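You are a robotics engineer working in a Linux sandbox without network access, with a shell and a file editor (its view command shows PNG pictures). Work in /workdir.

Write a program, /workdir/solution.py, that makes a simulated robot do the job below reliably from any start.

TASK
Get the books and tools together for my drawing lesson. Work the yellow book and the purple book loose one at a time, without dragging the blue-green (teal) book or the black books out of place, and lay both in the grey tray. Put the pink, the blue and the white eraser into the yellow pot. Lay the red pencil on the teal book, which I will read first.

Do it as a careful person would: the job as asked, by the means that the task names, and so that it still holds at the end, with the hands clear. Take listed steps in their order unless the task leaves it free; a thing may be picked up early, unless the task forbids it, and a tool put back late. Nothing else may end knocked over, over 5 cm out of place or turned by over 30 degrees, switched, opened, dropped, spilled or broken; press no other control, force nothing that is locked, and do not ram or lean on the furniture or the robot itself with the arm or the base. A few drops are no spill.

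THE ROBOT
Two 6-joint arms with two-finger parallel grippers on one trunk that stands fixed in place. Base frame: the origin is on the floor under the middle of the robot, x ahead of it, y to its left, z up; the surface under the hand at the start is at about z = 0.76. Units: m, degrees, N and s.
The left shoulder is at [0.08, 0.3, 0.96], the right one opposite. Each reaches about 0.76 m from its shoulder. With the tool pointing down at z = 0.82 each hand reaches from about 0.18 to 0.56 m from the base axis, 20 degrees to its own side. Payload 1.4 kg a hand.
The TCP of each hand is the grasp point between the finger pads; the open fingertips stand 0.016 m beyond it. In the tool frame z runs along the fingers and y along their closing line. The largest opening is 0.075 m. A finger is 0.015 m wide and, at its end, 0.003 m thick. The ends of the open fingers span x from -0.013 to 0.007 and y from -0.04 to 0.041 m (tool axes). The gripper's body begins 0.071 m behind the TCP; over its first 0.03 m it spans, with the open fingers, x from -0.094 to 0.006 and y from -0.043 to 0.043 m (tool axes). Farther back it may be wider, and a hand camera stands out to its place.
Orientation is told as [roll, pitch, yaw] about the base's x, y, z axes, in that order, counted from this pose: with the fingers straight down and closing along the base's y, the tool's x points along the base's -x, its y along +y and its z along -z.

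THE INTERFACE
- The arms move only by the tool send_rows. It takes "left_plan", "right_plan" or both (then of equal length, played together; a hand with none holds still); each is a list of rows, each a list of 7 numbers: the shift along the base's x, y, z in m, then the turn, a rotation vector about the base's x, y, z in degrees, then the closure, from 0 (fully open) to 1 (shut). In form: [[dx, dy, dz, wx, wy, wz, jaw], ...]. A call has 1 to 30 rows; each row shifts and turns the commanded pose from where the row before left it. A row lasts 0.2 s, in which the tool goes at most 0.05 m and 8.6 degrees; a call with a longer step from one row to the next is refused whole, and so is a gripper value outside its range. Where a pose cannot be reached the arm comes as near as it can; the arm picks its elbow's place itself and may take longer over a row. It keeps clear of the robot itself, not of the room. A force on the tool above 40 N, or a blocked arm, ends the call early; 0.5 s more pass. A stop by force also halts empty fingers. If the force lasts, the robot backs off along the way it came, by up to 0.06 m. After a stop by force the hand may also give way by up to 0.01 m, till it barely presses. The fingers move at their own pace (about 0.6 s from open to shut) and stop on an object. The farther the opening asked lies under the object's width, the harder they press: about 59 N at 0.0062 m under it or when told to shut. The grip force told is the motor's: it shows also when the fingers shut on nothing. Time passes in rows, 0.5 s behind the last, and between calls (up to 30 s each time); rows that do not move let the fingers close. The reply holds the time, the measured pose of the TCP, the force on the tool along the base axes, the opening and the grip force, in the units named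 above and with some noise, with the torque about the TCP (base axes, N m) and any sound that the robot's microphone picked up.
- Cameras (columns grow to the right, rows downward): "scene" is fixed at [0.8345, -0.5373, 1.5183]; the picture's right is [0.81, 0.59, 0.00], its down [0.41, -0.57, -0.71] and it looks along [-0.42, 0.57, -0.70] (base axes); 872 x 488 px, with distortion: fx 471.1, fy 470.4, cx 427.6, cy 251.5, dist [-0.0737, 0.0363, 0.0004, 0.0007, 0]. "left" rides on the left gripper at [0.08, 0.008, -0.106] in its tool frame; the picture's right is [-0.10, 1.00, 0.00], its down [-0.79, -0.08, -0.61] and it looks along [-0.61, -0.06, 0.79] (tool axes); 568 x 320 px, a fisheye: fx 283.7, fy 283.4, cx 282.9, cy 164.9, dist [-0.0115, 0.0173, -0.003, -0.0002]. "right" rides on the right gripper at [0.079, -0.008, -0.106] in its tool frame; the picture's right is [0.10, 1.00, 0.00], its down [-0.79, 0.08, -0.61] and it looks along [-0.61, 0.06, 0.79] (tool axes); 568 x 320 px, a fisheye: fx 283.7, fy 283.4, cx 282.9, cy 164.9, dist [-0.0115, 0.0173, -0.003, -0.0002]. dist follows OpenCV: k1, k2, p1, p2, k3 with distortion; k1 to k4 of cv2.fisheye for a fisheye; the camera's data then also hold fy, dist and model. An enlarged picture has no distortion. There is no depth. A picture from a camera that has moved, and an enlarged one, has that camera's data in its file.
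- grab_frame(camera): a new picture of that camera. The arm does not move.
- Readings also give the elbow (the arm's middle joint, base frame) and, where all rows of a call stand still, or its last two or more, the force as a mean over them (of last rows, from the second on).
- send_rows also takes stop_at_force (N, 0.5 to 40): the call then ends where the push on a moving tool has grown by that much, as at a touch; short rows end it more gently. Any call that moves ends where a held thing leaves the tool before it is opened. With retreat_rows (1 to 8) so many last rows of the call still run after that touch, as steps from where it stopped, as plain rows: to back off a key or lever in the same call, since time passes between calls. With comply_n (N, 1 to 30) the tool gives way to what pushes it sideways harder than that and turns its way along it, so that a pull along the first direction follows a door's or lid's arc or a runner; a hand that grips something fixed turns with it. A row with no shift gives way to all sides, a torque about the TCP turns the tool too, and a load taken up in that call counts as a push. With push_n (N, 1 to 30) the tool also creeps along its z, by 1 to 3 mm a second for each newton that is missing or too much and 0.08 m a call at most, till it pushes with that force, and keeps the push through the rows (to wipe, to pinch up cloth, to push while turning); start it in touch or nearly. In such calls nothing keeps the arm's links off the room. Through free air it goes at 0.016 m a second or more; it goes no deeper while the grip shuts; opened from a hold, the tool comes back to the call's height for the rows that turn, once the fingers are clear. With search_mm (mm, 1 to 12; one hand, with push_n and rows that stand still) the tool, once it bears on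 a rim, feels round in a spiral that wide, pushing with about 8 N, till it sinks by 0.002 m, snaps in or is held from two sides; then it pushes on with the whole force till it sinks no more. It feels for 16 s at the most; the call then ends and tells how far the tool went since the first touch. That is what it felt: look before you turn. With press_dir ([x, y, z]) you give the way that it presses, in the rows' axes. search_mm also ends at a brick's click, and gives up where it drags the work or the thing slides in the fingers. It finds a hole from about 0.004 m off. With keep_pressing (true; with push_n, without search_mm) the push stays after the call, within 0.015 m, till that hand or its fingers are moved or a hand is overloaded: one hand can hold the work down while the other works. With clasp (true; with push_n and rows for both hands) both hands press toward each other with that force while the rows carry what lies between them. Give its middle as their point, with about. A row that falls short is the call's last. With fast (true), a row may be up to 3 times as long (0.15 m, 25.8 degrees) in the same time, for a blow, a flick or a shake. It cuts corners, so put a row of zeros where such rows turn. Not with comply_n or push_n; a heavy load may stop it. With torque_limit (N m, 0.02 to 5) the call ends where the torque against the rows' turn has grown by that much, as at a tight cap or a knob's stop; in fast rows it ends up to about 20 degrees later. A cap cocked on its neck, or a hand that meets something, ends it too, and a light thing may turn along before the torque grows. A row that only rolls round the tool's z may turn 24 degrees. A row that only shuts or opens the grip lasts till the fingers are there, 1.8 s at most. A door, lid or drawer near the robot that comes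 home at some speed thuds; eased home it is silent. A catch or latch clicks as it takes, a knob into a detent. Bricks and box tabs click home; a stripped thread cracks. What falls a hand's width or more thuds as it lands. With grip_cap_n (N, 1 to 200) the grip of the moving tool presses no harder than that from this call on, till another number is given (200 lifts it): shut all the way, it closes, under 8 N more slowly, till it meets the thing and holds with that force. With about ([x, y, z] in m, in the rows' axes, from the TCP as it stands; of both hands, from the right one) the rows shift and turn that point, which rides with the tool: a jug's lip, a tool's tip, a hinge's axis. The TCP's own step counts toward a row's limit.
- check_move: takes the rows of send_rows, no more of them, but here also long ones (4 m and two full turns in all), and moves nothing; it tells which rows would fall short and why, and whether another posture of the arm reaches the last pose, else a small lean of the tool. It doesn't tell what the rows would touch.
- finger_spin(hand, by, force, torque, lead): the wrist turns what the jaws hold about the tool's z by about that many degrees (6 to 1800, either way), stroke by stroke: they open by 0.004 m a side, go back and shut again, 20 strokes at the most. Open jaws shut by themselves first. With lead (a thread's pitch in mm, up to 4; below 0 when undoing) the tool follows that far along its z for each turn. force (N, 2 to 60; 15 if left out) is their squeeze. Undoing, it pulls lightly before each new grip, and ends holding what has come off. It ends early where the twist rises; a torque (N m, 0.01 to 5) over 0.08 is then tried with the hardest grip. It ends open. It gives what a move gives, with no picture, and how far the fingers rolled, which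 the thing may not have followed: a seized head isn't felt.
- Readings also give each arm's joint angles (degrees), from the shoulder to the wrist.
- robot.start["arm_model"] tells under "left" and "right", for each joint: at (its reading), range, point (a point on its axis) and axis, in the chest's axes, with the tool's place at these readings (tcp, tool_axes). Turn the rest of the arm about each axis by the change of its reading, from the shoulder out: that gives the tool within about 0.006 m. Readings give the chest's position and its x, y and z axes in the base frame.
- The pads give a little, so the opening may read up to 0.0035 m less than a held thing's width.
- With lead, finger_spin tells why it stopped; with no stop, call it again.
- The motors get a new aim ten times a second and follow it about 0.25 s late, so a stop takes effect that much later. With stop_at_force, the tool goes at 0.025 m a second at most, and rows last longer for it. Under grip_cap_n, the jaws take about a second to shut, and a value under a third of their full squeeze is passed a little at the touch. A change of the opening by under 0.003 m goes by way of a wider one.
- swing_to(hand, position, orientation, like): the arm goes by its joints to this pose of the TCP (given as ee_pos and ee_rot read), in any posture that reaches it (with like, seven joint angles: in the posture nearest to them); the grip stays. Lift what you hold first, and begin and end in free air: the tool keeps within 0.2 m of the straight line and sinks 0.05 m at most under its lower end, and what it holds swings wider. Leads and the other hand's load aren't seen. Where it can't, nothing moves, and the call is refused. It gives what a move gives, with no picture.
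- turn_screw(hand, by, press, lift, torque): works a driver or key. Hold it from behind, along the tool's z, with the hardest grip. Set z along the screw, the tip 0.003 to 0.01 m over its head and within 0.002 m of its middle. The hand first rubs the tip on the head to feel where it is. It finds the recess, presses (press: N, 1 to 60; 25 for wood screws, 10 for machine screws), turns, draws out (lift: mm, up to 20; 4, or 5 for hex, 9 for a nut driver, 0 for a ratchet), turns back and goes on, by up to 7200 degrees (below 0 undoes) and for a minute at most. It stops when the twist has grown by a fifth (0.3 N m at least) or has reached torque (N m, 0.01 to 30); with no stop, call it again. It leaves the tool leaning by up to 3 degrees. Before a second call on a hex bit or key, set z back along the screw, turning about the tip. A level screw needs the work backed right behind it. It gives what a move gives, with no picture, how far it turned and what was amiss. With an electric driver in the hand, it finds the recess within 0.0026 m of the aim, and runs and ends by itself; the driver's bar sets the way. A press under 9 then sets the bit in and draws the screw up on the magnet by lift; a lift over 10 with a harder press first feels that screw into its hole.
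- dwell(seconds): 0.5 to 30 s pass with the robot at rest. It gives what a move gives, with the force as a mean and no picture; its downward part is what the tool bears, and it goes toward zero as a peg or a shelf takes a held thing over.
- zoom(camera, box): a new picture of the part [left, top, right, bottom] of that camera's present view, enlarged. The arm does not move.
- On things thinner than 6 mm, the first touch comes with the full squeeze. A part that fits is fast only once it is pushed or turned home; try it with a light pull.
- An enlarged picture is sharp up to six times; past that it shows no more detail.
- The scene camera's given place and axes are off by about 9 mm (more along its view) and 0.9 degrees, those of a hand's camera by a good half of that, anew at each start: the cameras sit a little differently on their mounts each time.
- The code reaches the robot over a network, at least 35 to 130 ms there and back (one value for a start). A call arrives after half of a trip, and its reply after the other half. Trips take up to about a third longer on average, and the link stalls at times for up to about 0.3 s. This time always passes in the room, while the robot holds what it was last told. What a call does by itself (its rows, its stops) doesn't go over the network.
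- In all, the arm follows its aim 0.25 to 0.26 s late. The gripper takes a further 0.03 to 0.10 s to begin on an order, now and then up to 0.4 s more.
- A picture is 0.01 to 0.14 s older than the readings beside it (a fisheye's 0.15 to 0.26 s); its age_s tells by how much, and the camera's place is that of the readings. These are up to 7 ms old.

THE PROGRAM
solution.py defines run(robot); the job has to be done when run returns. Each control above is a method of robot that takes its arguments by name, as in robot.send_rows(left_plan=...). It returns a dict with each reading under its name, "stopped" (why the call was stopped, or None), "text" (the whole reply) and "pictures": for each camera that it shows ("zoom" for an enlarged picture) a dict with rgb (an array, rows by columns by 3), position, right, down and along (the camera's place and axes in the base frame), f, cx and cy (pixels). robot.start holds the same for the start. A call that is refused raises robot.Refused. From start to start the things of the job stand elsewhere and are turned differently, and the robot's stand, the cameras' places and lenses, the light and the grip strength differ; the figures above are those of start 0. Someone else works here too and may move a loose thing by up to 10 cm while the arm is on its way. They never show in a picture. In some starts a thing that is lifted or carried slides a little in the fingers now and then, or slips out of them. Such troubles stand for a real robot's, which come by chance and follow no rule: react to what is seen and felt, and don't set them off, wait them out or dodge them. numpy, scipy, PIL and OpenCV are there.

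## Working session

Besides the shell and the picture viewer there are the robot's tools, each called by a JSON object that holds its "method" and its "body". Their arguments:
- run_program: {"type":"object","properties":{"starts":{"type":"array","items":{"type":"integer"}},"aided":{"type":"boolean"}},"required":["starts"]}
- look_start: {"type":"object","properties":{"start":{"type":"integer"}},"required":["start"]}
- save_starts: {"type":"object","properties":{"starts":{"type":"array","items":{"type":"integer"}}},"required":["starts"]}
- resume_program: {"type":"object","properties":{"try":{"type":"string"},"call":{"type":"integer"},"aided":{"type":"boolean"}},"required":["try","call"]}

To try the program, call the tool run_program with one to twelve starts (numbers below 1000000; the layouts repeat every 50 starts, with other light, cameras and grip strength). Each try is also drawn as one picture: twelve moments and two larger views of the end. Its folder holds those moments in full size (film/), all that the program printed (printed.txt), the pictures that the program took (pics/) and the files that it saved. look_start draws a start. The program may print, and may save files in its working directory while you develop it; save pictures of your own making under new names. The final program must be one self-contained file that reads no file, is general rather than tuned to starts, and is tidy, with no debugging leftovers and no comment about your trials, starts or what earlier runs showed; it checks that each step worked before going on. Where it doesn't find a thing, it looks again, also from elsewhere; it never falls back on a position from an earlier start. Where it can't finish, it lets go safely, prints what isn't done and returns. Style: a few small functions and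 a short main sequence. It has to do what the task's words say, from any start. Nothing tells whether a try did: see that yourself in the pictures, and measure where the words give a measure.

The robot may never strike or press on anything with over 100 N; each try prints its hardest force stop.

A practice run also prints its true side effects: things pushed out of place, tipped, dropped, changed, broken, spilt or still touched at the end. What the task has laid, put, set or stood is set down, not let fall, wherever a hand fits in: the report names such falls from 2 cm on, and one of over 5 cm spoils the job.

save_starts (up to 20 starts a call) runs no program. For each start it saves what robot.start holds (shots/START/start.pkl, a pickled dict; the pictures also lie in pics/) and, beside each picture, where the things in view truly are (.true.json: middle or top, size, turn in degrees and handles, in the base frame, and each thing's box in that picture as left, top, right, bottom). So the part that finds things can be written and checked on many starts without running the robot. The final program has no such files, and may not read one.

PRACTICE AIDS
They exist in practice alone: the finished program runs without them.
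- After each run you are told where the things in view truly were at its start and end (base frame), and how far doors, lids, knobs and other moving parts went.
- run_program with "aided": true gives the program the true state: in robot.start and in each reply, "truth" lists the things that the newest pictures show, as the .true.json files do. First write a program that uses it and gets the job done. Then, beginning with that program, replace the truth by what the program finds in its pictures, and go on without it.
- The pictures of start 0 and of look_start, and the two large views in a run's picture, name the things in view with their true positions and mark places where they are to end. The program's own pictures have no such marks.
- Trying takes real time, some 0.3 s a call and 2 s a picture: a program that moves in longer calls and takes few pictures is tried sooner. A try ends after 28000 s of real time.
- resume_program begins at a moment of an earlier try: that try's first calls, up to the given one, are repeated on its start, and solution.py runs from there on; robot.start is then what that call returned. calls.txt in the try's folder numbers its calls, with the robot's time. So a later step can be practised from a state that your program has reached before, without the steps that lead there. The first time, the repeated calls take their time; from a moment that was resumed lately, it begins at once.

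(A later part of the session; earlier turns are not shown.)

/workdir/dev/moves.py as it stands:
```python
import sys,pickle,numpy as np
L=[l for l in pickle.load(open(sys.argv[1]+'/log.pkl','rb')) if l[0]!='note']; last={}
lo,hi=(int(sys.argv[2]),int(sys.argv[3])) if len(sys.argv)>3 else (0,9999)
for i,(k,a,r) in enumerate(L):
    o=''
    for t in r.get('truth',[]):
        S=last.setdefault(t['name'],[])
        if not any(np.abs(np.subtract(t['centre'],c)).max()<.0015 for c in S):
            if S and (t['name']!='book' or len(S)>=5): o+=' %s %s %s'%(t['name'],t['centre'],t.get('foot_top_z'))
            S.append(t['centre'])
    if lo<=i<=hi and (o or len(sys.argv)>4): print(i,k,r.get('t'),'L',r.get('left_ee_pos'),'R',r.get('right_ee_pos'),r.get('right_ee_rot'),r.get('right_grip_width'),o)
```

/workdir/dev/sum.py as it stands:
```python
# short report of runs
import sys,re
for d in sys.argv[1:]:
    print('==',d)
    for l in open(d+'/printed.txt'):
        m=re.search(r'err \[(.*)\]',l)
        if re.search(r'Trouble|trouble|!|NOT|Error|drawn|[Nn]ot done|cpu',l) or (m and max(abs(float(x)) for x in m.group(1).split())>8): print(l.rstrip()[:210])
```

{"method": "run_program", "body": {"starts": [11,33,2,28], "aided": true}}

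```text
start 11: the program crashed; ended at 557 s after 353 calls; force stops 1, the hardest at 40 N; side effects: none; picture: runs/019_start11/film.png
truly, at the start (base frame, m): book middle [0.62, 0.272, 0.913], turned 5.0 degrees; drawing tray middle [0.67, -0.05, 0.792], turned 0.0 degrees; book middle [0.64, 0.272, 0.879], turned 5.0 degrees; big eraser middle [0.373, 0.037, 0.766], turned -4.0 degrees; pencil pot middle [0.393, -0.147, 0.81], turned -177.0 degrees; eraser middle [0.491, -0.151, 0.766], turned 18.0 degrees; small eraser middle [0.433, -0.288, 0.765], turned 157.0 degrees; two B pencil middle [0.468, 0.164, 0.764], turned 51.0 degrees; book middle [0.66, 0.28, 0.845], turned 5.0 degrees; book middle [0.68, 0.276, 0.811], turned 5.0 degrees; book middle [0.68, 0.28, 0.777], turned 5.0 degrees; soft pencil middle [0.695, -0.335, 0.764], turned 3.0 degrees; hard pencil middle [0.7, -0.3, 0.764], turned -8.0 degrees; shavings drawer middle [0.766, -0.465, 0.781], slid to 0.0 (shut 0.0, open 0.05)
truly, at the end (base frame, m): book middle [0.705, -0.048, 0.781], turned -163.0 degrees; drawing tray middle [0.67, -0.05, 0.792], turned 0.0 degrees; book middle [0.703, -0.041, 0.815], turned -160.0 degrees; pencil pot middle [0.393, -0.147, 0.81], turned -177.0 degrees; two B pencil middle [0.468, 0.164, 0.764], turned 50.0 degrees; book middle [0.66, 0.28, 0.845], turned 7.0 degrees; book middle [0.68, 0.276, 0.811], turned 9.0 degrees; book middle [0.68, 0.28, 0.777], turned 9.0 degrees
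truly, parts that move: shavings drawer slides from 0 (shut) to 50 (open) mm: 0 at the start, 0 to 0 on the way, 0 at the end; eraser drawer slides from 0 (shut) to 320 (open) mm: 0 at the start, 0 to 0 on the way, 0 at the end; instrument drawer slides from 0 (shut) to 320 (open) mm: 0 at the start, 0 to 0 on the way, 0 at the end; lamp head turns from -25 (shut) to 20 (open) degrees: 0 at the start, 0 to 0 on the way, 0 at the end; sharpener crank turns from 0 (shut) to 360 (open) degrees: 0 at the start, 0 to 0 on the way, 0 at the end; pencil drawer slides from 0 (shut) to 320 (open) mm: 0 at the start, 0 to 0 on the way, 0 at the end
one
   [319] trouble rows 6 w 0.0062 f [11.9, 2.4, 1.8] | red pencil [0.623, 0.279, 0.916] [0.911, 0.92]
   [324] set [ 0. -1. -4.] rows 1 w 0.0062 f [0.3, -0.7, 1.5] | red pencil [0.469, 0.163, 0.77] [0.765, 0.775]
   [326] left it rows 7 w 0.0202 f [-0.6, 2.1, -2.4] | red pencil [0.468, 0.164, 0.764] [0.758, 0.769]
  ! 331 send_rows ['left hand out of reach, approached as far as the arm can: row 15 (row 15: joint 4 at its end (1 is at the shoulder); short by 0.013 m and 1.0 degrees)']
Trouble: the left arm was stopped: out of reach
   [331] trouble rows 18 w 0.0202 f [-6.7, -0.7, -5.7]
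   [343] seen teal book 0.71 [0.662 0.275 0.862] 90.3 err [ 2. -5.  0.]
   [346] seen red pencil 0.63 [0.464 0.16  0.767] 50.1 err [-4. -4. -2.]
   grasp left [0.464 0.16  0.76 ] [230.095 -10.      0.      0.008] room 0.044
  ! 348 send_rows ['left hand out of reach, approached as far as the arm can: row 2 (row 2: joint 4 at its end (1 is at the shoulder); short by 0.006 m and 2.0 degrees)']
Trouble: the left arm was stopped: out of reach
   [348] trouble rows 21 w 0.0000 f [3.4, -1.1, 0.4]
  ! 350 send_rows ['left hand out of reach, approached as far as the arm can: row 1 (row 1: joint 4 at its end (1 is at the shoulder); short by 0.014 m and 1.0 degrees)']
  ! 353 send_rows ['left hand out of reach, approached as far as the arm can: row 1 (row 1: joint 4 at its end (1 is at the shoulder); short by 0.013 m and 1.0 degrees)']
cpu 36
Traceback (most recent call last):
  File "solution.py", line 897, in run
    try: _run(PROXY)
         ~~~~^^^^^^^
  File "solution.py", line 845, in run
    park(arms[0])
    ~~~~^^^^^^^^^
  File "solution.py", line 477, in park
    arm.travel(Pose(np.array([0.2, 0.52 * side, 0.99]), aim(55 * side, 85)))
    ~~~~~~~~~~^^^^^^^^^^^^^^^^^^^^^^^^^^^^^^^^^^^^^^^^^^^^^^^^^^^^^^^^^^^^^^
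  File "solution.py", line 256, in travel
    self.go(*way, pose.high(clear), pose)
    ~~~~~~~^^^^^^^^^^^^^^^^^^^^^^^^^^^^^^
  File "solution.py", line 228, in go
    self.play(path[i:i + 30], openings[i:i + 30])
    ~~~~~~~~~^^^^^^^^^^^^^^^^^^^^^^^^^^^^^^^^^^^^
  File "solution.py", line 208, in play
    raise Failed(f"the {self.name} arm was stopped: {self.reply['stopped'] or 'out of reach'}")
<run_path>.Failed: the left arm was stopped: out of reach

start 33: the program ran to its end; ended at 535 s after 350 calls; force stops 1, the hardest at 40 N; side effects: none; picture: runs/019_start33/film.png
truly, at the start (base frame, m): book middle [0.52, 0.272, 0.913], turned 5.0 degrees; drawing tray middle [0.57, -0.05, 0.792], turned 0.0 degrees; book middle [0.54, 0.272, 0.879], turned 5.0 degrees; big eraser middle [0.414, 0.008, 0.766], turned -97.0 degrees; pencil pot middle [0.304, -0.131, 0.81], turned -21.0 degrees; eraser middle [0.342, -0.293, 0.766], turned 14.0 degrees; small eraser middle [0.265, -0.217, 0.765], turned 94.0 degrees; two B pencil middle [0.336, 0.17, 0.764], turned -70.0 degrees; book middle [0.56, 0.28, 0.845], turned 5.0 degrees; soft pencil middle [0.595, -0.335, 0.764], turned 3.0 degrees; hard pencil middle [0.6, -0.3, 0.764], turned -8.0 degrees; book middle [0.58, 0.276, 0.811], turned 5.0 degrees; book middle [0.58, 0.28, 0.777], turned 5.0 degrees; shavings drawer middle [0.666, -0.465, 0.781], slid to 0.0 (shut 0.0, open 0.05); sharpener crank middle [0.67, -0.534, 0.819], turned to 0.0 degrees (shut 0.0, open 360.0); colour pencil middle [0.79, -0.235, 0.764], turned 1.0 degrees
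truly, at the end (base frame, m): book middle [0.599, -0.039, 0.781], turned -161.0 degrees; drawing tray middle [0.57, -0.05, 0.792], turned 0.0 degrees; book middle [0.598, -0.038, 0.815], turned -159.0 degrees; pencil pot middle [0.304, -0.131, 0.81], turned -21.0 degrees; two B pencil middle [0.533, 0.299, 0.866], turned 120.0 degrees; book middle [0.56, 0.28, 0.845], turned 4.0 degrees
truly, parts that move: shavings drawer slides from 0 (shut) to 50 (open) mm: 0 at the start, 0 to 0 on the way, 0 at the end; sharpener crank turns from 0 (shut) to 360 (open) degrees: 0 at the start, 0 to 0 on the way, 0 at the end; eraser drawer slides from 0 (shut) to 320 (open) mm: 0 at the start, 0 to 0 on the way, 0 at the end; pencil drawer slides from 0 (shut) to 320 (open) mm: 0 at the start, 0 to 0 on the way, 0 at the end
2.] rows 1 w 0.0226 f [-0.1, 0.7, 1.3] | pink eraser [0.305, -0.129, 0.823] [0.803, 0.843]
   wall 0.5
   [250] out rows 8 w 0.0000 f [0.8, -1.1, -1.7] | pink eraser [0.304, -0.13, 0.771] [0.765, 0.778]
   [256] seen pot 0.46 [ 0.305 -0.127  0.86 ] 0 err [1. 4. 0.]
   [259] seen blue eraser 0.76 [ 0.264 -0.214  0.771] 90.7 err [-1.  3.  0.]
   grasp right [ 0.264 -0.214  0.76 ] [270.718 -10.      0.      0.018] room 0.024
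   [263] seen blue eraser 0.75 [ 0.262 -0.214  0.771] 95.5 err [-3.  3.  0.]
   [267] down [-1.  0. -5.] rows 1 w 0.0363 f [-3.3, -7.1, 25.7]
   [269] picked rows 5 w 0.0174 f [0.0, 0.0, -3.8] | blue eraser [0.257, -0.22, 0.816] [0.811, 0.822]
   [272] seen pot 0.34 [ 0.306 -0.125  0.86 ] 0 err [2. 6. 0.]
   [281] deep [-1.  1. 32.] rows 1 w 0.0174 f [1.3, 2.4, 1.9] | blue eraser [0.306, -0.127, 0.824] [0.811, 0.837]
   wall 0.5
   [286] out rows 8 w 0.0000 f [1.2, -0.7, -2.9] | blue eraser [0.312, -0.123, 0.783] [0.778, 0.789]
   [292] seen pot 0.47 [ 0.305 -0.127  0.86 ] 0 err [1. 4. 0.]
   [295] seen white eraser 0.89 [ 0.34  -0.291  0.772] 12.7 err [-2.  2.  0.]
   grasp right [ 0.34  -0.291  0.76 ] [12.732  0.     0.     0.02 ] room 0.020
   [299] seen white eraser 0.90 [ 0.342 -0.289  0.772] 14.6 err [0. 4. 0.]
   [304] down [-1. -0. -4.] rows 1 w 0.0377 f [0.9, -0.2, 9.7]
   [306] picked rows 5 w 0.0196 f [2.4, 1.1, -4.6] | white eraser [0.335, -0.293, 0.816] [0.81, 0.822]
   [309] seen pot 0.36 [ 0.306 -0.125  0.86 ] 0 err [2. 6. 0.]
   [314] deep [ 0. -1. 33.] rows 5 w 0.0196 f [-0.7, 1.4, 1.8] | white eraser [0.302, -0.128, 0.823] [0.81, 0.835]
   wall 0.5
   [319] out rows 8 w 0.0000 f [0.3, 0.0, -1.9] | white eraser [0.301, -0.128, 0.795] [0.789, 0.801]
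   [326] seen teal book 0.68 [0.558 0.278 0.862] 90.3 err [-2. -2.  0.]
   [329] seen red pencil 0.62 [0.333 0.168 0.767] 109.6 err [-3. -2.  0.]
   grasp left [0.333 0.168 0.76 ] [289.582 -10.      0.      0.008] room 0.028
   [333] seen red pencil 0.54 [0.328 0.184 0.767] 110.2 err [-8. 14.  0.]
   [338] down [ 0.  0. -2.] rows 1 w 0.0259 f [-3.8, 3.3, 6.3]
   [340] picked rows 5 w 0.0067 f [-0.1, 1.5, -1.5] | red pencil [0.333, 0.167, 0.814] [0.81, 0.819]
   grasp left [0.543 0.278 0.862] [120.284 -10.      0.      0.008] room 1.000
   [344] set [ 1. -1. -0.] rows 1 w 0.0067 f [1.2, 0.6, 3.3] | red pencil [0.533, 0.299, 0.867] [0.861, 0.872]
   [346] left it rows 6 w 0.0200 f [-5.2, -1.4, -3.3]
   [349] seen red pencil 0.75 [0.532 0.293 0.869] 119.6 err [-1. -6.  0.]
cpu 33

start 2: the program ran to its end; ended at 543 s after 326 calls; force stops 0; side effects: none; picture: runs/019_start2/film.png
truly, at the start (base frame, m): book middle [0.62, 0.172, 0.913], turned 5.0 degrees; drawing tray middle [0.724, -0.122, 0.792], turned -86.0 degrees; book middle [0.64, 0.172, 0.879], turned 5.0 degrees; big eraser middle [0.454, -0.039, 0.766], turned 112.0 degrees; pencil pot middle [0.419, -0.189, 0.81], turned -161.0 degrees; eraser middle [0.47, -0.274, 0.766], turned -170.0 degrees; small eraser middle [0.403, -0.395, 0.765], turned 84.0 degrees; two B pencil middle [0.37, 0.039, 0.764], turned -55.0 degrees; book middle [0.66, 0.18, 0.845], turned 5.0 degrees; book middle [0.68, 0.176, 0.811], turned 5.0 degrees; book middle [0.68, 0.18, 0.777], turned 5.0 degrees; hard pencil middle [0.7, -0.4, 0.764], turned -8.0 degrees; soft pencil middle [0.695, -0.435, 0.764], turned 3.0 degrees
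truly, at the end (base frame, m): book middle [0.753, -0.121, 0.781], turned 154.0 degrees; drawing tray middle [0.724, -0.122, 0.792], turned -85.0 degrees; book middle [0.747, -0.124, 0.815], turned 147.0 degrees; pencil pot middle [0.419, -0.189, 0.81], turned -161.0 degrees; two B pencil middle [0.648, 0.186, 0.866], turned -120.0 degrees; book middle [0.66, 0.18, 0.845], turned 4.0 degrees
truly, parts that move: eraser drawer slides from 0 (shut) to 320 (open) mm: 0 at the start, 0 to 0 on the way, 0 at the end; instrument drawer slides from 0 (shut) to 320 (open) mm: 0 at the start, 0 to 0 on the way, 0 at the end; lamp head turns from -25 (shut) to 20 (open) degrees: 0 at the start, 0 to 0 on the way, 0 at the end; lamp switch turns from -10 (shut) to 10 (open) degrees: 10 at the start, 10 to 10 on the way, 10 at the end; sharpener crank turns from 0 (shut) to 360 (open) degrees: 0 at the start, 0 to 0 on the way, 0 at the end; shavings drawer slides from 0 (shut) to 50 (open) mm: 0 at the start, 0 to 0 on the way, 0 at the end
191, 0.83] [0.809, 0.851]
   wall 0.5
   [227] out rows 9 w 0.0000 f [-0.5, 0.1, -2.3] | pink eraser [0.422, -0.188, 0.771] [0.765, 0.778]
   [233] seen pot 0.43 [ 0.419 -0.191  0.86 ] 0 err [ 1. -2.  0.]
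   [236] seen blue eraser 0.90 [ 0.401 -0.395  0.771] 85.9 err [-2.  0.  0.]
   grasp right [ 0.401 -0.395  0.76 ] [ 85.944 -10.      0.      0.018] room 0.044
   [240] seen blue eraser 0.92 [ 0.401 -0.394  0.771] 85.9 err [-2.  1.  0.]
   [243] down [-1. -1. -1.] rows 3 w 0.0360 f [-0.5, -0.2, 2.6]
   [245] picked rows 5 w 0.0175 f [0.8, -0.6, -3.8] | blue eraser [0.397, -0.394, 0.82] [0.815, 0.826]
   [248] seen pot 0.35 [ 0.418 -0.188  0.86 ] 0 err [-1.  1.  0.]
   [254] deep [-1.  0. 32.] rows 1 w 0.0175 f [1.0, -0.6, 2.3] | blue eraser [0.419, -0.191, 0.828] [0.815, 0.841]
   wall 0.5
   [259] out rows 9 w 0.0000 f [2.2, -0.8, -2.4] | blue eraser [0.424, -0.189, 0.783] [0.778, 0.789]
   [265] seen pot 0.42 [ 0.419 -0.191  0.86 ] 0 err [ 0. -2.  0.]
   [268] seen white eraser 0.89 [ 0.468 -0.275  0.772] 10.9 err [-2. -1.  0.]
   grasp right [ 0.468 -0.275  0.76 ] [10.913  0.     8.     0.02 ] room 0.017
   [272] seen white eraser 0.90 [ 0.468 -0.274  0.772] 10.9 err [-2.  0.  0.]
   [276] down [0. 0. 1.] rows 1 w 0.0379 f [-3.6, -1.6, 1.5]
   [278] picked rows 5 w 0.0199 f [0.5, 0.3, -2.2] | white eraser [0.467, -0.278, 0.818] [0.812, 0.825]
   [281] seen pot 0.34 [ 0.418 -0.19   0.86 ] 0 err [-1. -1.  0.]
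   [289] deep [-0. -1. 31.] rows 1 w 0.0199 f [0.6, 0.1, 1.5] | white eraser [0.422, -0.191, 0.828] [0.814, 0.841]
   wall 0.5
   [294] out rows 9 w 0.0008 f [0.6, 0.2, -3.0] | white eraser [0.428, -0.191, 0.795] [0.789, 0.801]
   [301] seen teal book 0.64 [0.656 0.181 0.862] 90.3 err [-4.  1.  0.]
   [304] seen red pencil 0.58 [0.376 0.028 0.767] 124.6 err [  6. -11.   0.]
   grasp left [0.376 0.028 0.76 ] [304.61  -10.      0.      0.008] room 0.054
   [308] seen red pencil 0.55 [0.374 0.031 0.767] 124.0 err [ 4. -8.  0.]
   [313] down [-0. -1.  1.] rows 1 w 0.0260 f [2.6, -3.3, 1.4]
   [315] picked rows 5 w 0.0067 f [0.1, 0.2, -1.8] | red pencil [0.371, 0.038, 0.815] [0.81, 0.82]
   grasp left [0.641 0.181 0.862] [240.284 -10.     16.      0.008] room 1.000
   [320] set [-1. -1. -5.] rows 1 w 0.0067 f [-7.1, 1.9, -1.2] | red pencil [0.647, 0.186, 0.88] [0.873, 0.886]
   [322] left it rows 5 w 0.0198 f [3.5, 0.0, -0.6] | red pencil [0.648, 0.186, 0.866] [0.862, 0.869]
   [325] seen red pencil 0.74 [0.642 0.189 0.869] 61.4 err [-6.  3.  0.]
cpu 32

start 28: the program crashed; ended at 671 s after 431 calls; force stops 0; side effects: none; picture: runs/019_start28/film.png
truly, at the start (base frame, m): book middle [0.52, 0.222, 0.913], turned 5.0 degrees; drawing tray middle [0.545, -0.076, 0.792], turned -179.0 degrees; book middle [0.54, 0.222, 0.879], turned 5.0 degrees; big eraser middle [0.372, 0.062, 0.766], turned -90.0 degrees; pencil pot middle [0.299, -0.181, 0.81], turned 3.0 degrees; eraser middle [0.39, -0.213, 0.766], turned -86.0 degrees; small eraser middle [0.424, -0.321, 0.765], turned -155.0 degrees; two B pencil middle [0.285, -0.015, 0.764], turned 96.0 degrees; book middle [0.56, 0.23, 0.845], turned 5.0 degrees; hard pencil middle [0.6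, -0.35, 0.764], turned -8.0 degrees; soft pencil middle [0.595, -0.385, 0.764], turned 3.0 degrees; book middle [0.58, 0.226, 0.811], turned 5.0 degrees; book middle [0.58, 0.23, 0.777], turned 5.0 degrees; shavings drawer middle [0.666, -0.515, 0.781], slid to 0.0 (shut 0.0, open 0.05); sharpener crank middle [0.67, -0.584, 0.819], turned to 0.0 degrees (shut 0.0, open 360.0); colour pencil middle [0.79, -0.285, 0.764], turned 1.0 degrees
truly, at the end (base frame, m): book middle [0.579, -0.074, 0.781], turned -180.0 degrees; drawing tray middle [0.545, -0.076, 0.792], turned -179.0 degrees; book middle [0.575, -0.074, 0.815], turned -131.0 degrees; big eraser middle [0.345, 0.061, 0.766], turned -122.0 degrees; pencil pot middle [0.299, -0.181, 0.81], turned 3.0 degrees; eraser middle [0.39, -0.213, 0.766], turned -86.0 degrees; small eraser middle [0.425, -0.319, 0.765], turned -159.0 degrees; two B pencil middle [0.285, -0.015, 0.764], turned 96.0 degrees; book middle [0.56, 0.23, 0.845], turned 23.0 degrees
truly, parts that move: shavings drawer slides from 0 (shut) to 50 (open) mm: 0 at the start, 0 to 0 on the way, 0 at the end; sharpener crank turns from 0 (shut) to 360 (open) degrees: 0 at the start, 0 to 0 on the way, 0 at the end; eraser drawer slides from 0 (shut) to 320 (open) mm: 0 at the start, 0 to 0 on the way, 0 at the end; instrument drawer slides from 0 (shut) to 320 (open) mm: 0 at the start, 0 to 0 on the way, 0 at the end
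771]
   [346] seen pot 0.46 [ 0.295 -0.182  0.86 ] 0 err [-4. -1.  0.]
   [349] seen blue eraser 0.93 [ 0.42  -0.319  0.771] 21.5 err [-4.  2.  0.]
   grasp right [ 0.42  -0.319  0.76 ] [21.486  0.     0.     0.018] room 0.012
   [353] seen blue eraser 0.92 [ 0.423 -0.318  0.771] 21.5 err [-1.  3.  0.]
   [356] down [-0.  1. -1.] rows 3 w 0.0360 f [0.6, -0.7, 2.3]
   [358] picked rows 5 w 0.0175 f [-1.4, 0.0, -3.7] | blue eraser [0.422, -0.32, 0.815] [0.809, 0.821]
   [361] NOT SEEN pot 0.26 [ 0.297 -0.177  0.86 ] 0 err [-2.  4.  0.]
Trouble: the pot has moved
   [361] trouble rows 10 w 0.0174 f [2.9, 0.2, 0.5] | blue eraser [0.298, -0.187, 0.904] [0.893, 0.914]
   [367] set [-2.  0.  0.] rows 1 w 0.0174 f [4.9, 0.3, 3.1] | blue eraser [0.427, -0.32, 0.765] [0.76, 0.771]
   [369] left it rows 6 w 0.0304 f [0.1, -0.4, -1.7]
   [377] seen pot 0.47 [ 0.295 -0.182  0.86 ] 0 err [-4. -1.  0.]
   [380] seen blue eraser 0.95 [ 0.423 -0.318  0.771] 21.5 err [-4.  2.  0.]
   grasp right [ 0.423 -0.318  0.76 ] [21.486 10.     0.     0.018] room 0.015
   [384] seen blue eraser 0.95 [ 0.425 -0.316  0.771] 21.5 err [-2.  4.  0.]
   [387] down [-0.  0.  0.] rows 3 w 0.0360 f [0.4, -2.1, 3.2]
   [389] picked rows 5 w 0.0174 f [0.2, 0.8, -3.5] | blue eraser [0.42, -0.32, 0.815] [0.809, 0.821]
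   [392] NOT SEEN pot 0.25 [ 0.295 -0.179  0.86 ] 0 err [-4.  2.  0.]
Trouble: the pot has moved
   [392] trouble rows 10 w 0.0174 f [1.9, 0.4, 1.3] | blue eraser [0.295, -0.185, 0.902] [0.894, 0.91]
   [397] set [0. 1. 1.] rows 1 w 0.0174 f [2.5, -2.1, 0.3] | blue eraser [0.427, -0.32, 0.766] [0.761, 0.772]
   [399] left it rows 6 w 0.0304 f [0.5, 0.2, -1.3]
   [407] seen pot 0.47 [ 0.295 -0.182  0.86 ] 0 err [-4. -1.  0.]
   [410] seen blue eraser 0.93 [ 0.422 -0.317  0.771] 21.5 err [-5.  2.  0.]
   grasp right [ 0.422 -0.317  0.76 ] [21.486 10.     0.     0.018] room 0.014
   [414] seen blue eraser 0.92 [ 0.425 -0.315  0.771] 21.5 err [-2.  4.  0.]
   [417] down [-1.  0.  0.] rows 3 w 0.0360 f [-0.5, 1.2, 2.2]
   [419] picked rows 5 w 0.0174 f [0.8, 0.2, -3.0] | blue eraser [0.418, -0.32, 0.816] [0.81, 0.822]
   [422] NOT SEEN pot 0.25 [ 0.295 -0.179  0.86 ] 0 err [-4.  2.  0.]
Trouble: the pot has moved
   [422] trouble rows 10 w 0.0174 f [3.2, 0.5, 1.2] | blue eraser [0.295, -0.186, 0.9] [0.892, 0.908]
   [427] set [1. 1. 1.] rows 1 w 0.0174 f [1.5, -1.0, 1.9] | blue eraser [0.425, -0.319, 0.765] [0.76, 0.771]
   [429] left it rows 6 w 0.0304 f [-1.6, 0.5, -3.2]
cpu 37
dev cap
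```

```bash
cd /workdir; python dev/sum.py runs/019_start11 runs/019_start33 runs/019_start2 | head -36 | cut -c1-330; python dev/moves.py runs/019_start11 316 320 v | cut -c1-90; grep -A2 "grasp left .0.6" runs/019_start11/printed.txt | cut -c1-400
```

```text
== runs/019_start11
Trouble: something is in the way of the right hand
   [177] trouble rows 1 w 0.0411 f [-4.5, -3.9, -0.1]
   [288] seen red pencil 0.59 [0.452 0.166 0.767] 51.3 err [-16.   2.   0.]
   [292] seen red pencil 0.50 [0.455 0.146 0.767] 52.6 err [-13. -18.   0.]
Trouble: the red pencil has moved
   [292] trouble rows 16 w 0.0260 f [1.1, -0.3, 0.6]
  ! 319 send_rows ['stopped in row 1 (left hand): the force on the tool passed its limit at 40 N (the readings are from after the stop); the commanded pose is now the measured one']
Trouble: the left arm was stopped: stopped in row 1 (left hand): the force on the tool passed its limit at 40 N (the readings are from after the stop); the commanded pose is now the measured one
   [319] trouble rows 6 w 0.0062 f [11.9, 2.4, 1.8] | red pencil [0.623, 0.279, 0.916] [0.911, 0.92]
  ! 331 send_rows ['left hand out of reach, approached as far as the arm can: row 15 (row 15: joint 4 at its end (1 is at the shoulder); short by 0.013 m and 1.0 degrees)']
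Trouble: the left arm was stopped: out of reach
   [331] trouble rows 18 w 0.0202 f [-6.7, -0.7, -5.7]
  ! 348 send_rows ['left hand out of reach, approached as far as the arm can: row 2 (row 2: joint 4 at its end (1 is at the shoulder); short by 0.006 m and 2.0 degrees)']
Trouble: the left arm was stopped: out of reach
   [348] trouble rows 21 w 0.0000 f [3.4, -1.1, 0.4]
  ! 350 send_rows ['left hand out of reach, approached as far as the arm can: row 1 (row 1: joint 4 at its end (1 is at the shoulder); short by 0.014 m and 1.0 degrees)']
  ! 353 send_rows ['left hand out of reach, approached as far as the arm can: row 1 (row 1: joint 4 at its end (1 is at the shoulder); short by 0.013 m and 1.0 degrees)']
cpu 36
== runs/019_start33
  ! 180 check_move ["right hand would fall short: row 9, 10 (row 9: the arm would meet the robot's body; short by 0.009 m and 0.0 degrees; no clear posture reaches the last pose from here; it does with the tool
  ! 181 check_move ["right hand would fall short: row 9, 10 (row 9: the arm would meet the robot's body; short by 0.01 m and 0.0 degrees; no clear posture reaches the last pose from here; it does with the tool 
  ! 187 send_rows ['stopped in row 1 (right hand): the force on the tool passed its limit at 40 N (the readings are from after the stop); the commanded pose is now the measured one']
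Trouble: the right arm was stopped: stopped in row 1 (right hand): the force on the tool passed its limit at 40 N (the readings are from after the stop); the commanded pose is now the measured one
   [187] trouble rows 2 w 0.0673 f [-1.0, -0.4, 0.6] | pink eraser [0.273, 0.038, 0.766] [0.76, 0.773]
  ! 225 check_move ["right hand would fall short: row 10 (row 10: the arm would meet the robot's body; short by 0.042 m and 0.0 degrees; no clear posture reaches the last pose from here; it does with the tool t
   [333] seen red pencil 0.54 [0.328 0.184 0.767] 110.2 err [-8. 14.  0.]
cpu 33
== runs/019_start2
   [304] seen red pencil 0.58 [0.376 0.028 0.767] 124.6 err [  6. -11.   0.]
cpu 32
316 check_move None L None R None None None 
317 send_rows 495.9 L [0.6375, 0.2884, 0.962] R [0.1937, -0.5296, 0.993] [-0.3, -7.3, -49.
318 send_rows 496.9 L [0.6342, 0.2881, 0.9457] R [0.1937, -0.5296, 0.993] [-0.3, -7.3, -49
319 send_rows 497.5 L [0.6338, 0.288, 0.9351] R [0.1937, -0.5296, 0.9929] [-0.3, -7.2, -49
320 send_rows 504.2 L [0.4586, 0.1555, 0.9295] R [0.1937, -0.5296, 0.9929] [-0.3, -7.2, -4
   grasp left [0.643 0.275 0.862] [ 90.284 -10.    -16.      0.008] room 1.000
  ! 319 send_rows ['stopped in row 1 (left hand): the force on the tool passed its limit at 40 N (the readings are from after the stop); the commanded pose is now the measured one']
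Trouble: the left arm was stopped: stopped in row 1 (left hand): the force on the tool passed its limit at 40 N (the readings are from after the stop); the commanded pose is now the measured one
```

```bash
cd /workdir; wc -l src/*.py; cat src/a_base.py
```

```text
  278 src/a_base.py
   71 src/b_calib.py
  112 src/c_find.py
   75 src/d_look.py
  121 src/e_books.py
  148 src/f_small.py
   40 src/g_main.py
  845 total
"""Gets a drawing lesson ready: two books into the tray, three erasers into the pot, the red pencil onto the teal book."""
from collections import namedtuple
from contextlib import suppress
from itertools import combinations, product

import cv2
import numpy as np
from scipy.optimize import approx_fprime

TABLE = 0.76
CLEAR = 0.965  # a height that clears everything on the desk
X, Y, Z = np.eye(3)
DOWN = np.diag([-1.0, 1.0, -1.0])
OPEN = 0.075
TIP = 0.014  # how far the fingertips stand beyond the TCP
APEXES = np.array([[0.0066, y, 0.01] for y in (-0.0388, 0, 0.0388)])  # the tips that the camera sees, open and shut
ERRORS = np.repeat([0.5, 3, 0.004, 0.3, 0.003], 3)  # usual errors: arm and wrist zeros, camera's place and turn, tool's place
HOME = np.array([0, 27, 93, 60, 90, 0])
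STIFFNESS = np.array([80, 72, 75, 10, 10, 10])  # of the joints' motors, N m per radian
FLEX = 1.3  # degrees that a joint bends unread under the arm's own weight, per m of lever


class Failed(Exception):
    """A step did not work."""


# ---------------------------------------------------------------- geometry

def turn(axis, degrees):
    return cv2.Rodrigues(axis * np.radians(degrees))[0]


def rotation(start, end):
    """The rotation vector, in degrees, from one set of axes to another."""
    return np.degrees(cv2.Rodrigues(end @ start.T)[0][:, 0])


def unit(v):
    return v / np.linalg.norm(v, axis=-1, keepdims=True)


def wrap(degrees, period=360):
    return (degrees + period / 2) % period - period / 2


def along(heading):
    return turn(Z, heading) @ X


def bearing(v):
    return np.degrees(np.arctan2(v[1], v[0]))


def aim(heading, pitch, roll=0):
    """Tool axes with the fingers pointing along a heading, pitched down and rolled about themselves."""
    return turn(Z, heading) @ turn(Y, pitch - 90) @ turn(Z, roll) @ DOWN


class Pose(namedtuple("Pose", "position axes opening weight lever", defaults=(None, 0, 0))):
    """A place for the tool, with the opening to take there and a weight that hangs at a lever from it."""

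    def moved(self, shift):
        return self._replace(position=self.position + shift)

    def hand(self, width):
        """Points all over the hand, the wrist and the camera."""
        parts = [*hand_parts(width), box((-0.1, 0.03), (-0.04, 0.04), (-0.095, -0.2)), box((0, 0.1), (-0.025, 0.025), (-0.1, -0.15))]
        points = np.vstack([np.linspace(part[:, None], part, 7).reshape(-1, 3) for part in parts])
        return self.position + points @ self.axes.T

    def high(self, clear=CLEAR):
        return self.moved(Z * max(0, clear - self.hand(OPEN)[:, 2].min()))


def box(*spans):
    return np.array(list(product(*spans)))


def hand_parts(width):
    """Corner points, in the tool frame, of the two fingers and of the gripper's body."""
    finger = np.array([[0.007, 0, TIP], [0.007, 0.003, TIP], [-0.007, 0, TIP], [-0.007, 0.003, TIP],
                       [0.008, 0.031, -0.055], [-0.03, 0.031, -0.055], [-0.065, 0.004, -0.055], [0.008, 0.004, -0.07]])
    finger = finger + Y * width / 2
    half = max(0.046, width / 2 + 0.031)
    return [finger, finger * [1, -1, 1], box((-0.094, 0.008), (-half, half), (-0.066, -0.09))]


class View:
    """A picture and the place it was taken from."""

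    def __init__(self, pic):
        self.pic, self.rgb = pic, pic["rgb"]
        self.position = np.array(pic["position"], float)
        self.axes = np.array([pic["right"], pic["down"], pic["along"]], float).T
        self.lens = np.array([[pic["f"], 0, pic["cx"]], [0, pic.get("fy", pic["f"]), pic["cy"]], [0, 0, 1]])
        self.clear = np.ones(self.rgb.shape[:2], np.uint8)

    def pixels(self, points):
        x, y, z = np.moveaxis((points - self.position) @ self.axes, -1, 0)
        r, k = np.hypot(x, y) + 1e-9, self.pic.get("dist", np.zeros(4))
        if self.pic.get("model") == "fisheye":
            a = np.arctan2(r, z)
            a = a * np.polyval([k[3], k[2], k[1], k[0], 1], np.minimum(a * a, 2))
        else:
            a = r / np.maximum(z, 1e-3)
            a = a * np.polyval([k[1], k[0], 1], np.minimum(a * a, 2))
        return np.stack([x * a / r, y * a / r], -1) * self.lens.diagonal()[:2] + self.lens[:2, 2]

    def rays(self, pixels):
        """Directions, in the camera's axes, through pixels of a hand camera."""
        flat = cv2.fisheye.undistortPoints(np.array(pixels, float)[None], self.lens, np.array(self.pic["dist"]))[0]
        return unit(np.c_[flat, np.ones(len(flat))])

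    def hide(self, points, margin=5):
        """Marks the part of the picture that a convex body covers."""
        hull = cv2.convexHull(self.pixels(points).astype(np.int32))
        cv2.fillConvexPoly(self.clear, hull, 0)
        cv2.polylines(self.clear, [hull], True, 0, 2 * margin)


# ---------------------------------------------------------------- arms

class Arm:
    """One arm. Its poses are (position, axes) of the true tool: the readings corrected by the calibration."""

    def __init__(self, robot, name):
        self.robot, self.name, self.reply = robot, name, robot.start
        model, chest = robot.start["arm_model"][name], np.array(robot.start["chest position"])
        self.at, self.range, points, axes = (np.delete(model[k], 2, 0) for k in ("at", "range", "point", "axis"))
        self.points, self.axes = points + chest, unit(axes)
        self.tool = model["tcp"] + chest, np.array(model["tool_axes"]).T
        self.range += [2, -2]
        self.range[2, 0] = 24  # short of the stretched elbow
        self.zero, self.mount, self.shift = np.zeros(6), np.zeros(6), np.zeros(3)
        self.command, self.opening = self.joints(), OPEN
        self.taken = None  # the small thing that it took last, and the grasp

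    def read(self, key):
        return np.array(self.reply[f"{self.name}_{key}"])

    def joints(self):
        return np.delete(self.read("joint angles"), 2)

    def chain(self, q, shift=0):
        """The tool's position and axes, and the joints' points and axes, at these angles."""
        rot, points, axes = np.eye(3), [], []
        for angle, point, axis in zip(q - self.at, self.points, self.axes):
            step = turn(axis, angle)
            points.append(rot @ point + shift)
            axes.append(rot @ axis)
            rot, shift = rot @ step, shift + rot @ (point - step @ point)
        return rot @ self.tool[0] + shift, rot @ self.tool[1], np.array(points), np.array(axes)

    def true_chain(self, q):
        _, _, points, axes = self.chain(q)
        flex = -FLEX * np.cross(axes, points[4] - points)[:, 2] * [0, 1, 1, 0, 0, 0]
        return self.chain(q + self.zero + flex, self.shift)

    def correct(self, zero, mount, offset):
        """Sets the joints' zeros, the camera's mount and how far off the tool is in the home posture."""
        self.zero, self.mount = zero, mount
        self.shift = self.shift + offset + self.chain(HOME)[0] - self.true_chain(HOME)[0]

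    def pose(self):
        return Pose(*self.true_chain(self.joints())[:2])

    def solve(self, pose):
        """Joint readings that come nearest to a pose, and by how much they miss it."""
        q, (low, high) = HOME, self.range.T
        for _ in range(40):
            p, rot, points, pivots = self.true_chain(q)
            error = np.r_[pose.position - p, 0.1 * np.radians(rotation(rot, pose.axes))]
            slope = np.vstack([np.cross(pivots, p - points).T, 0.1 * pivots.T])
            for _ in range(2):
                step = np.degrees(np.linalg.solve(slope.T @ slope + 1e-4 * np.eye(6), slope.T @ error))
                slope = slope * ~((q <= low) & (step < 0) | (q >= high) & (step > 0))
            if np.abs(step).max() < 0.02:
                break
            q = np.clip(q + step * min(1, 25 / np.abs(step).max()), low, high)
        return q, np.linalg.norm(error)

    def reaches(self, *poses):
        return all(self.solve(pose)[1] < 0.001 for pose in poses)

    def brace(self, pose):
        """The joint command under which the soft arm sags into the pose with its load."""
        q = self.solve(pose)[0]
        _, _, points, pivots = self.true_chain(q)
        torque = pose.weight * np.cross(pivots, pose.position + pose.lever - points)[:, 2]
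        return np.clip(q + np.degrees(torque / STIFFNESS), *self.range.T)

    def plan(self, path, openings):
        """One row for each set of joint angles."""
        poses = [self.chain(q) for q in [self.command, *path]]
        rows = [np.r_[b[0] - a[0], rotation(a[1], b[1]), 1 - w / OPEN].tolist() for a, b, w in zip(poses, poses[1:], openings)]
        return {f"{self.name}_plan": rows}

    def clears_body(self, *poses):
        path = [*np.linspace(self.command, self.brace(poses[0].high()), 9)[1:], *map(self.brace, poses)]
        return "robot's body" not in self.robot.check_move(**self.plan(path, [self.opening] * len(path)))["text"]

    def play(self, path, openings, **options):
        self.reply = self.robot.send_rows(**self.plan(path, openings), **options)
        self.command, self.opening = path[-1], openings[-1]
        note(command=(self.name, self.joints() if self.reply["stopped"] else self.command))  #DBG
        if self.reply["stopped"] or "out of reach" in self.reply["text"]:
            self.command = self.joints()
            raise Failed(f"the {self.name} arm was stopped: {self.reply['stopped'] or 'out of reach'}")

    def ramp(self, start, end, step):
        """Joint angles from start to end, with the tool's steps no longer than given."""
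        for n in range(1, 200):
            path = np.linspace(start, end, n + 1)
            poses = [self.chain(q) for q in path]
            if all(np.linalg.norm(b[0] - a[0]) < step and np.linalg.norm(rotation(a[1], b[1])) < 8 for a, b in zip(poses, poses[1:])):
                return list(path[1:])

    def go(self, *poses, step=0.04, at_once=False):
        """Moves through these poses, each as nearly as the arm can take it; with at_once, in a single call."""
        path, openings = [self.command], [self.opening]
        for pose in poses:
            ramp = self.ramp(path[-1], self.brace(pose), step)
            path += ramp
            openings += list(np.linspace(openings[-1], openings[-1] if pose.opening is None else pose.opening, len(ramp) + 1)[1:])
        if at_once and len(path) > 31 and step < 0.045:
            return self.go(*poses, step=step + 0.004, at_once=True)
        for i in range(1, len(path), 30):
            self.play(path[i:i + 30], openings[i:i + 30])

    def settle(self, *poses, step=0.01, within=0.012):
        """Comes to rest at each pose in turn, trimming its aim against the joints' friction."""
        trim = np.zeros(3)
        for pose in poses:
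            for _ in range(3):
                self.go(pose.moved(trim), step=step)
                error = pose.position - self.pose().position
                note(settle=(error, trim))  #DBG
                if np.linalg.norm(error) < 0.002:
                    break
                trim = np.clip(trim + 0.8 * error, -0.012, 0.012)
            if np.linalg.norm(error) > within:
                raise Failed(f"something is in the way of the {self.name} hand")

    def grip(self, opening, force=200):
        """Sets the fingers and tells the opening they come to."""
        self.play([self.command] * 2, [opening] * 2, grip_cap_n=force)
        return self.read("grip_width")

    def holds(self):
        return self.opening == 0 and self.read("grip_width") > 0.003

    def travel(self, pose, clear=CLEAR):
        """Goes to a pose over the top of everything on the desk."""
        start, end = (self.solve(p.high(clear))[0] for p in (self.pose(), pose))
        way = [Pose(*self.true_chain(q)[:2]).high(clear) for q in [start, *self.ramp(start, end, 0.037)]]
        self.go(*way, pose.high(clear), pose)

    def shoot(self):
        self.reply = self.robot.dwell(seconds=0.5)
        return self.robot.grab_frame(camera=self.name)["pictures"][self.name], self.joints(), self.read("grip_width")

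    def camera(self, pic, q, play=0):
        """The hand camera's view, put at its true place."""
        view = View(pic)
        (p0, rot0), (p, rot) = self.chain(q)[:2], self.true_chain(q + play)[:2]
        view.position = p + rot @ (rot0.T @ (view.position - p0) + self.mount[:3])
        view.axes = rot @ turn(self.mount[3:], 1) @ rot0.T @ view.axes
        return view

    def view(self, pic, q, width):
        view, (p, rot) = self.camera(pic, q), self.true_chain(q)[:2]
        load = [box((-0.035, 0.031), (-width / 2, width / 2), (0, 0.022))] if self.holds() else []
        for part in hand_parts(width) + load:
            view.hide(p + part @ rot.T)
        return view

    def look(self):
        return self.view(*self.shoot())
```

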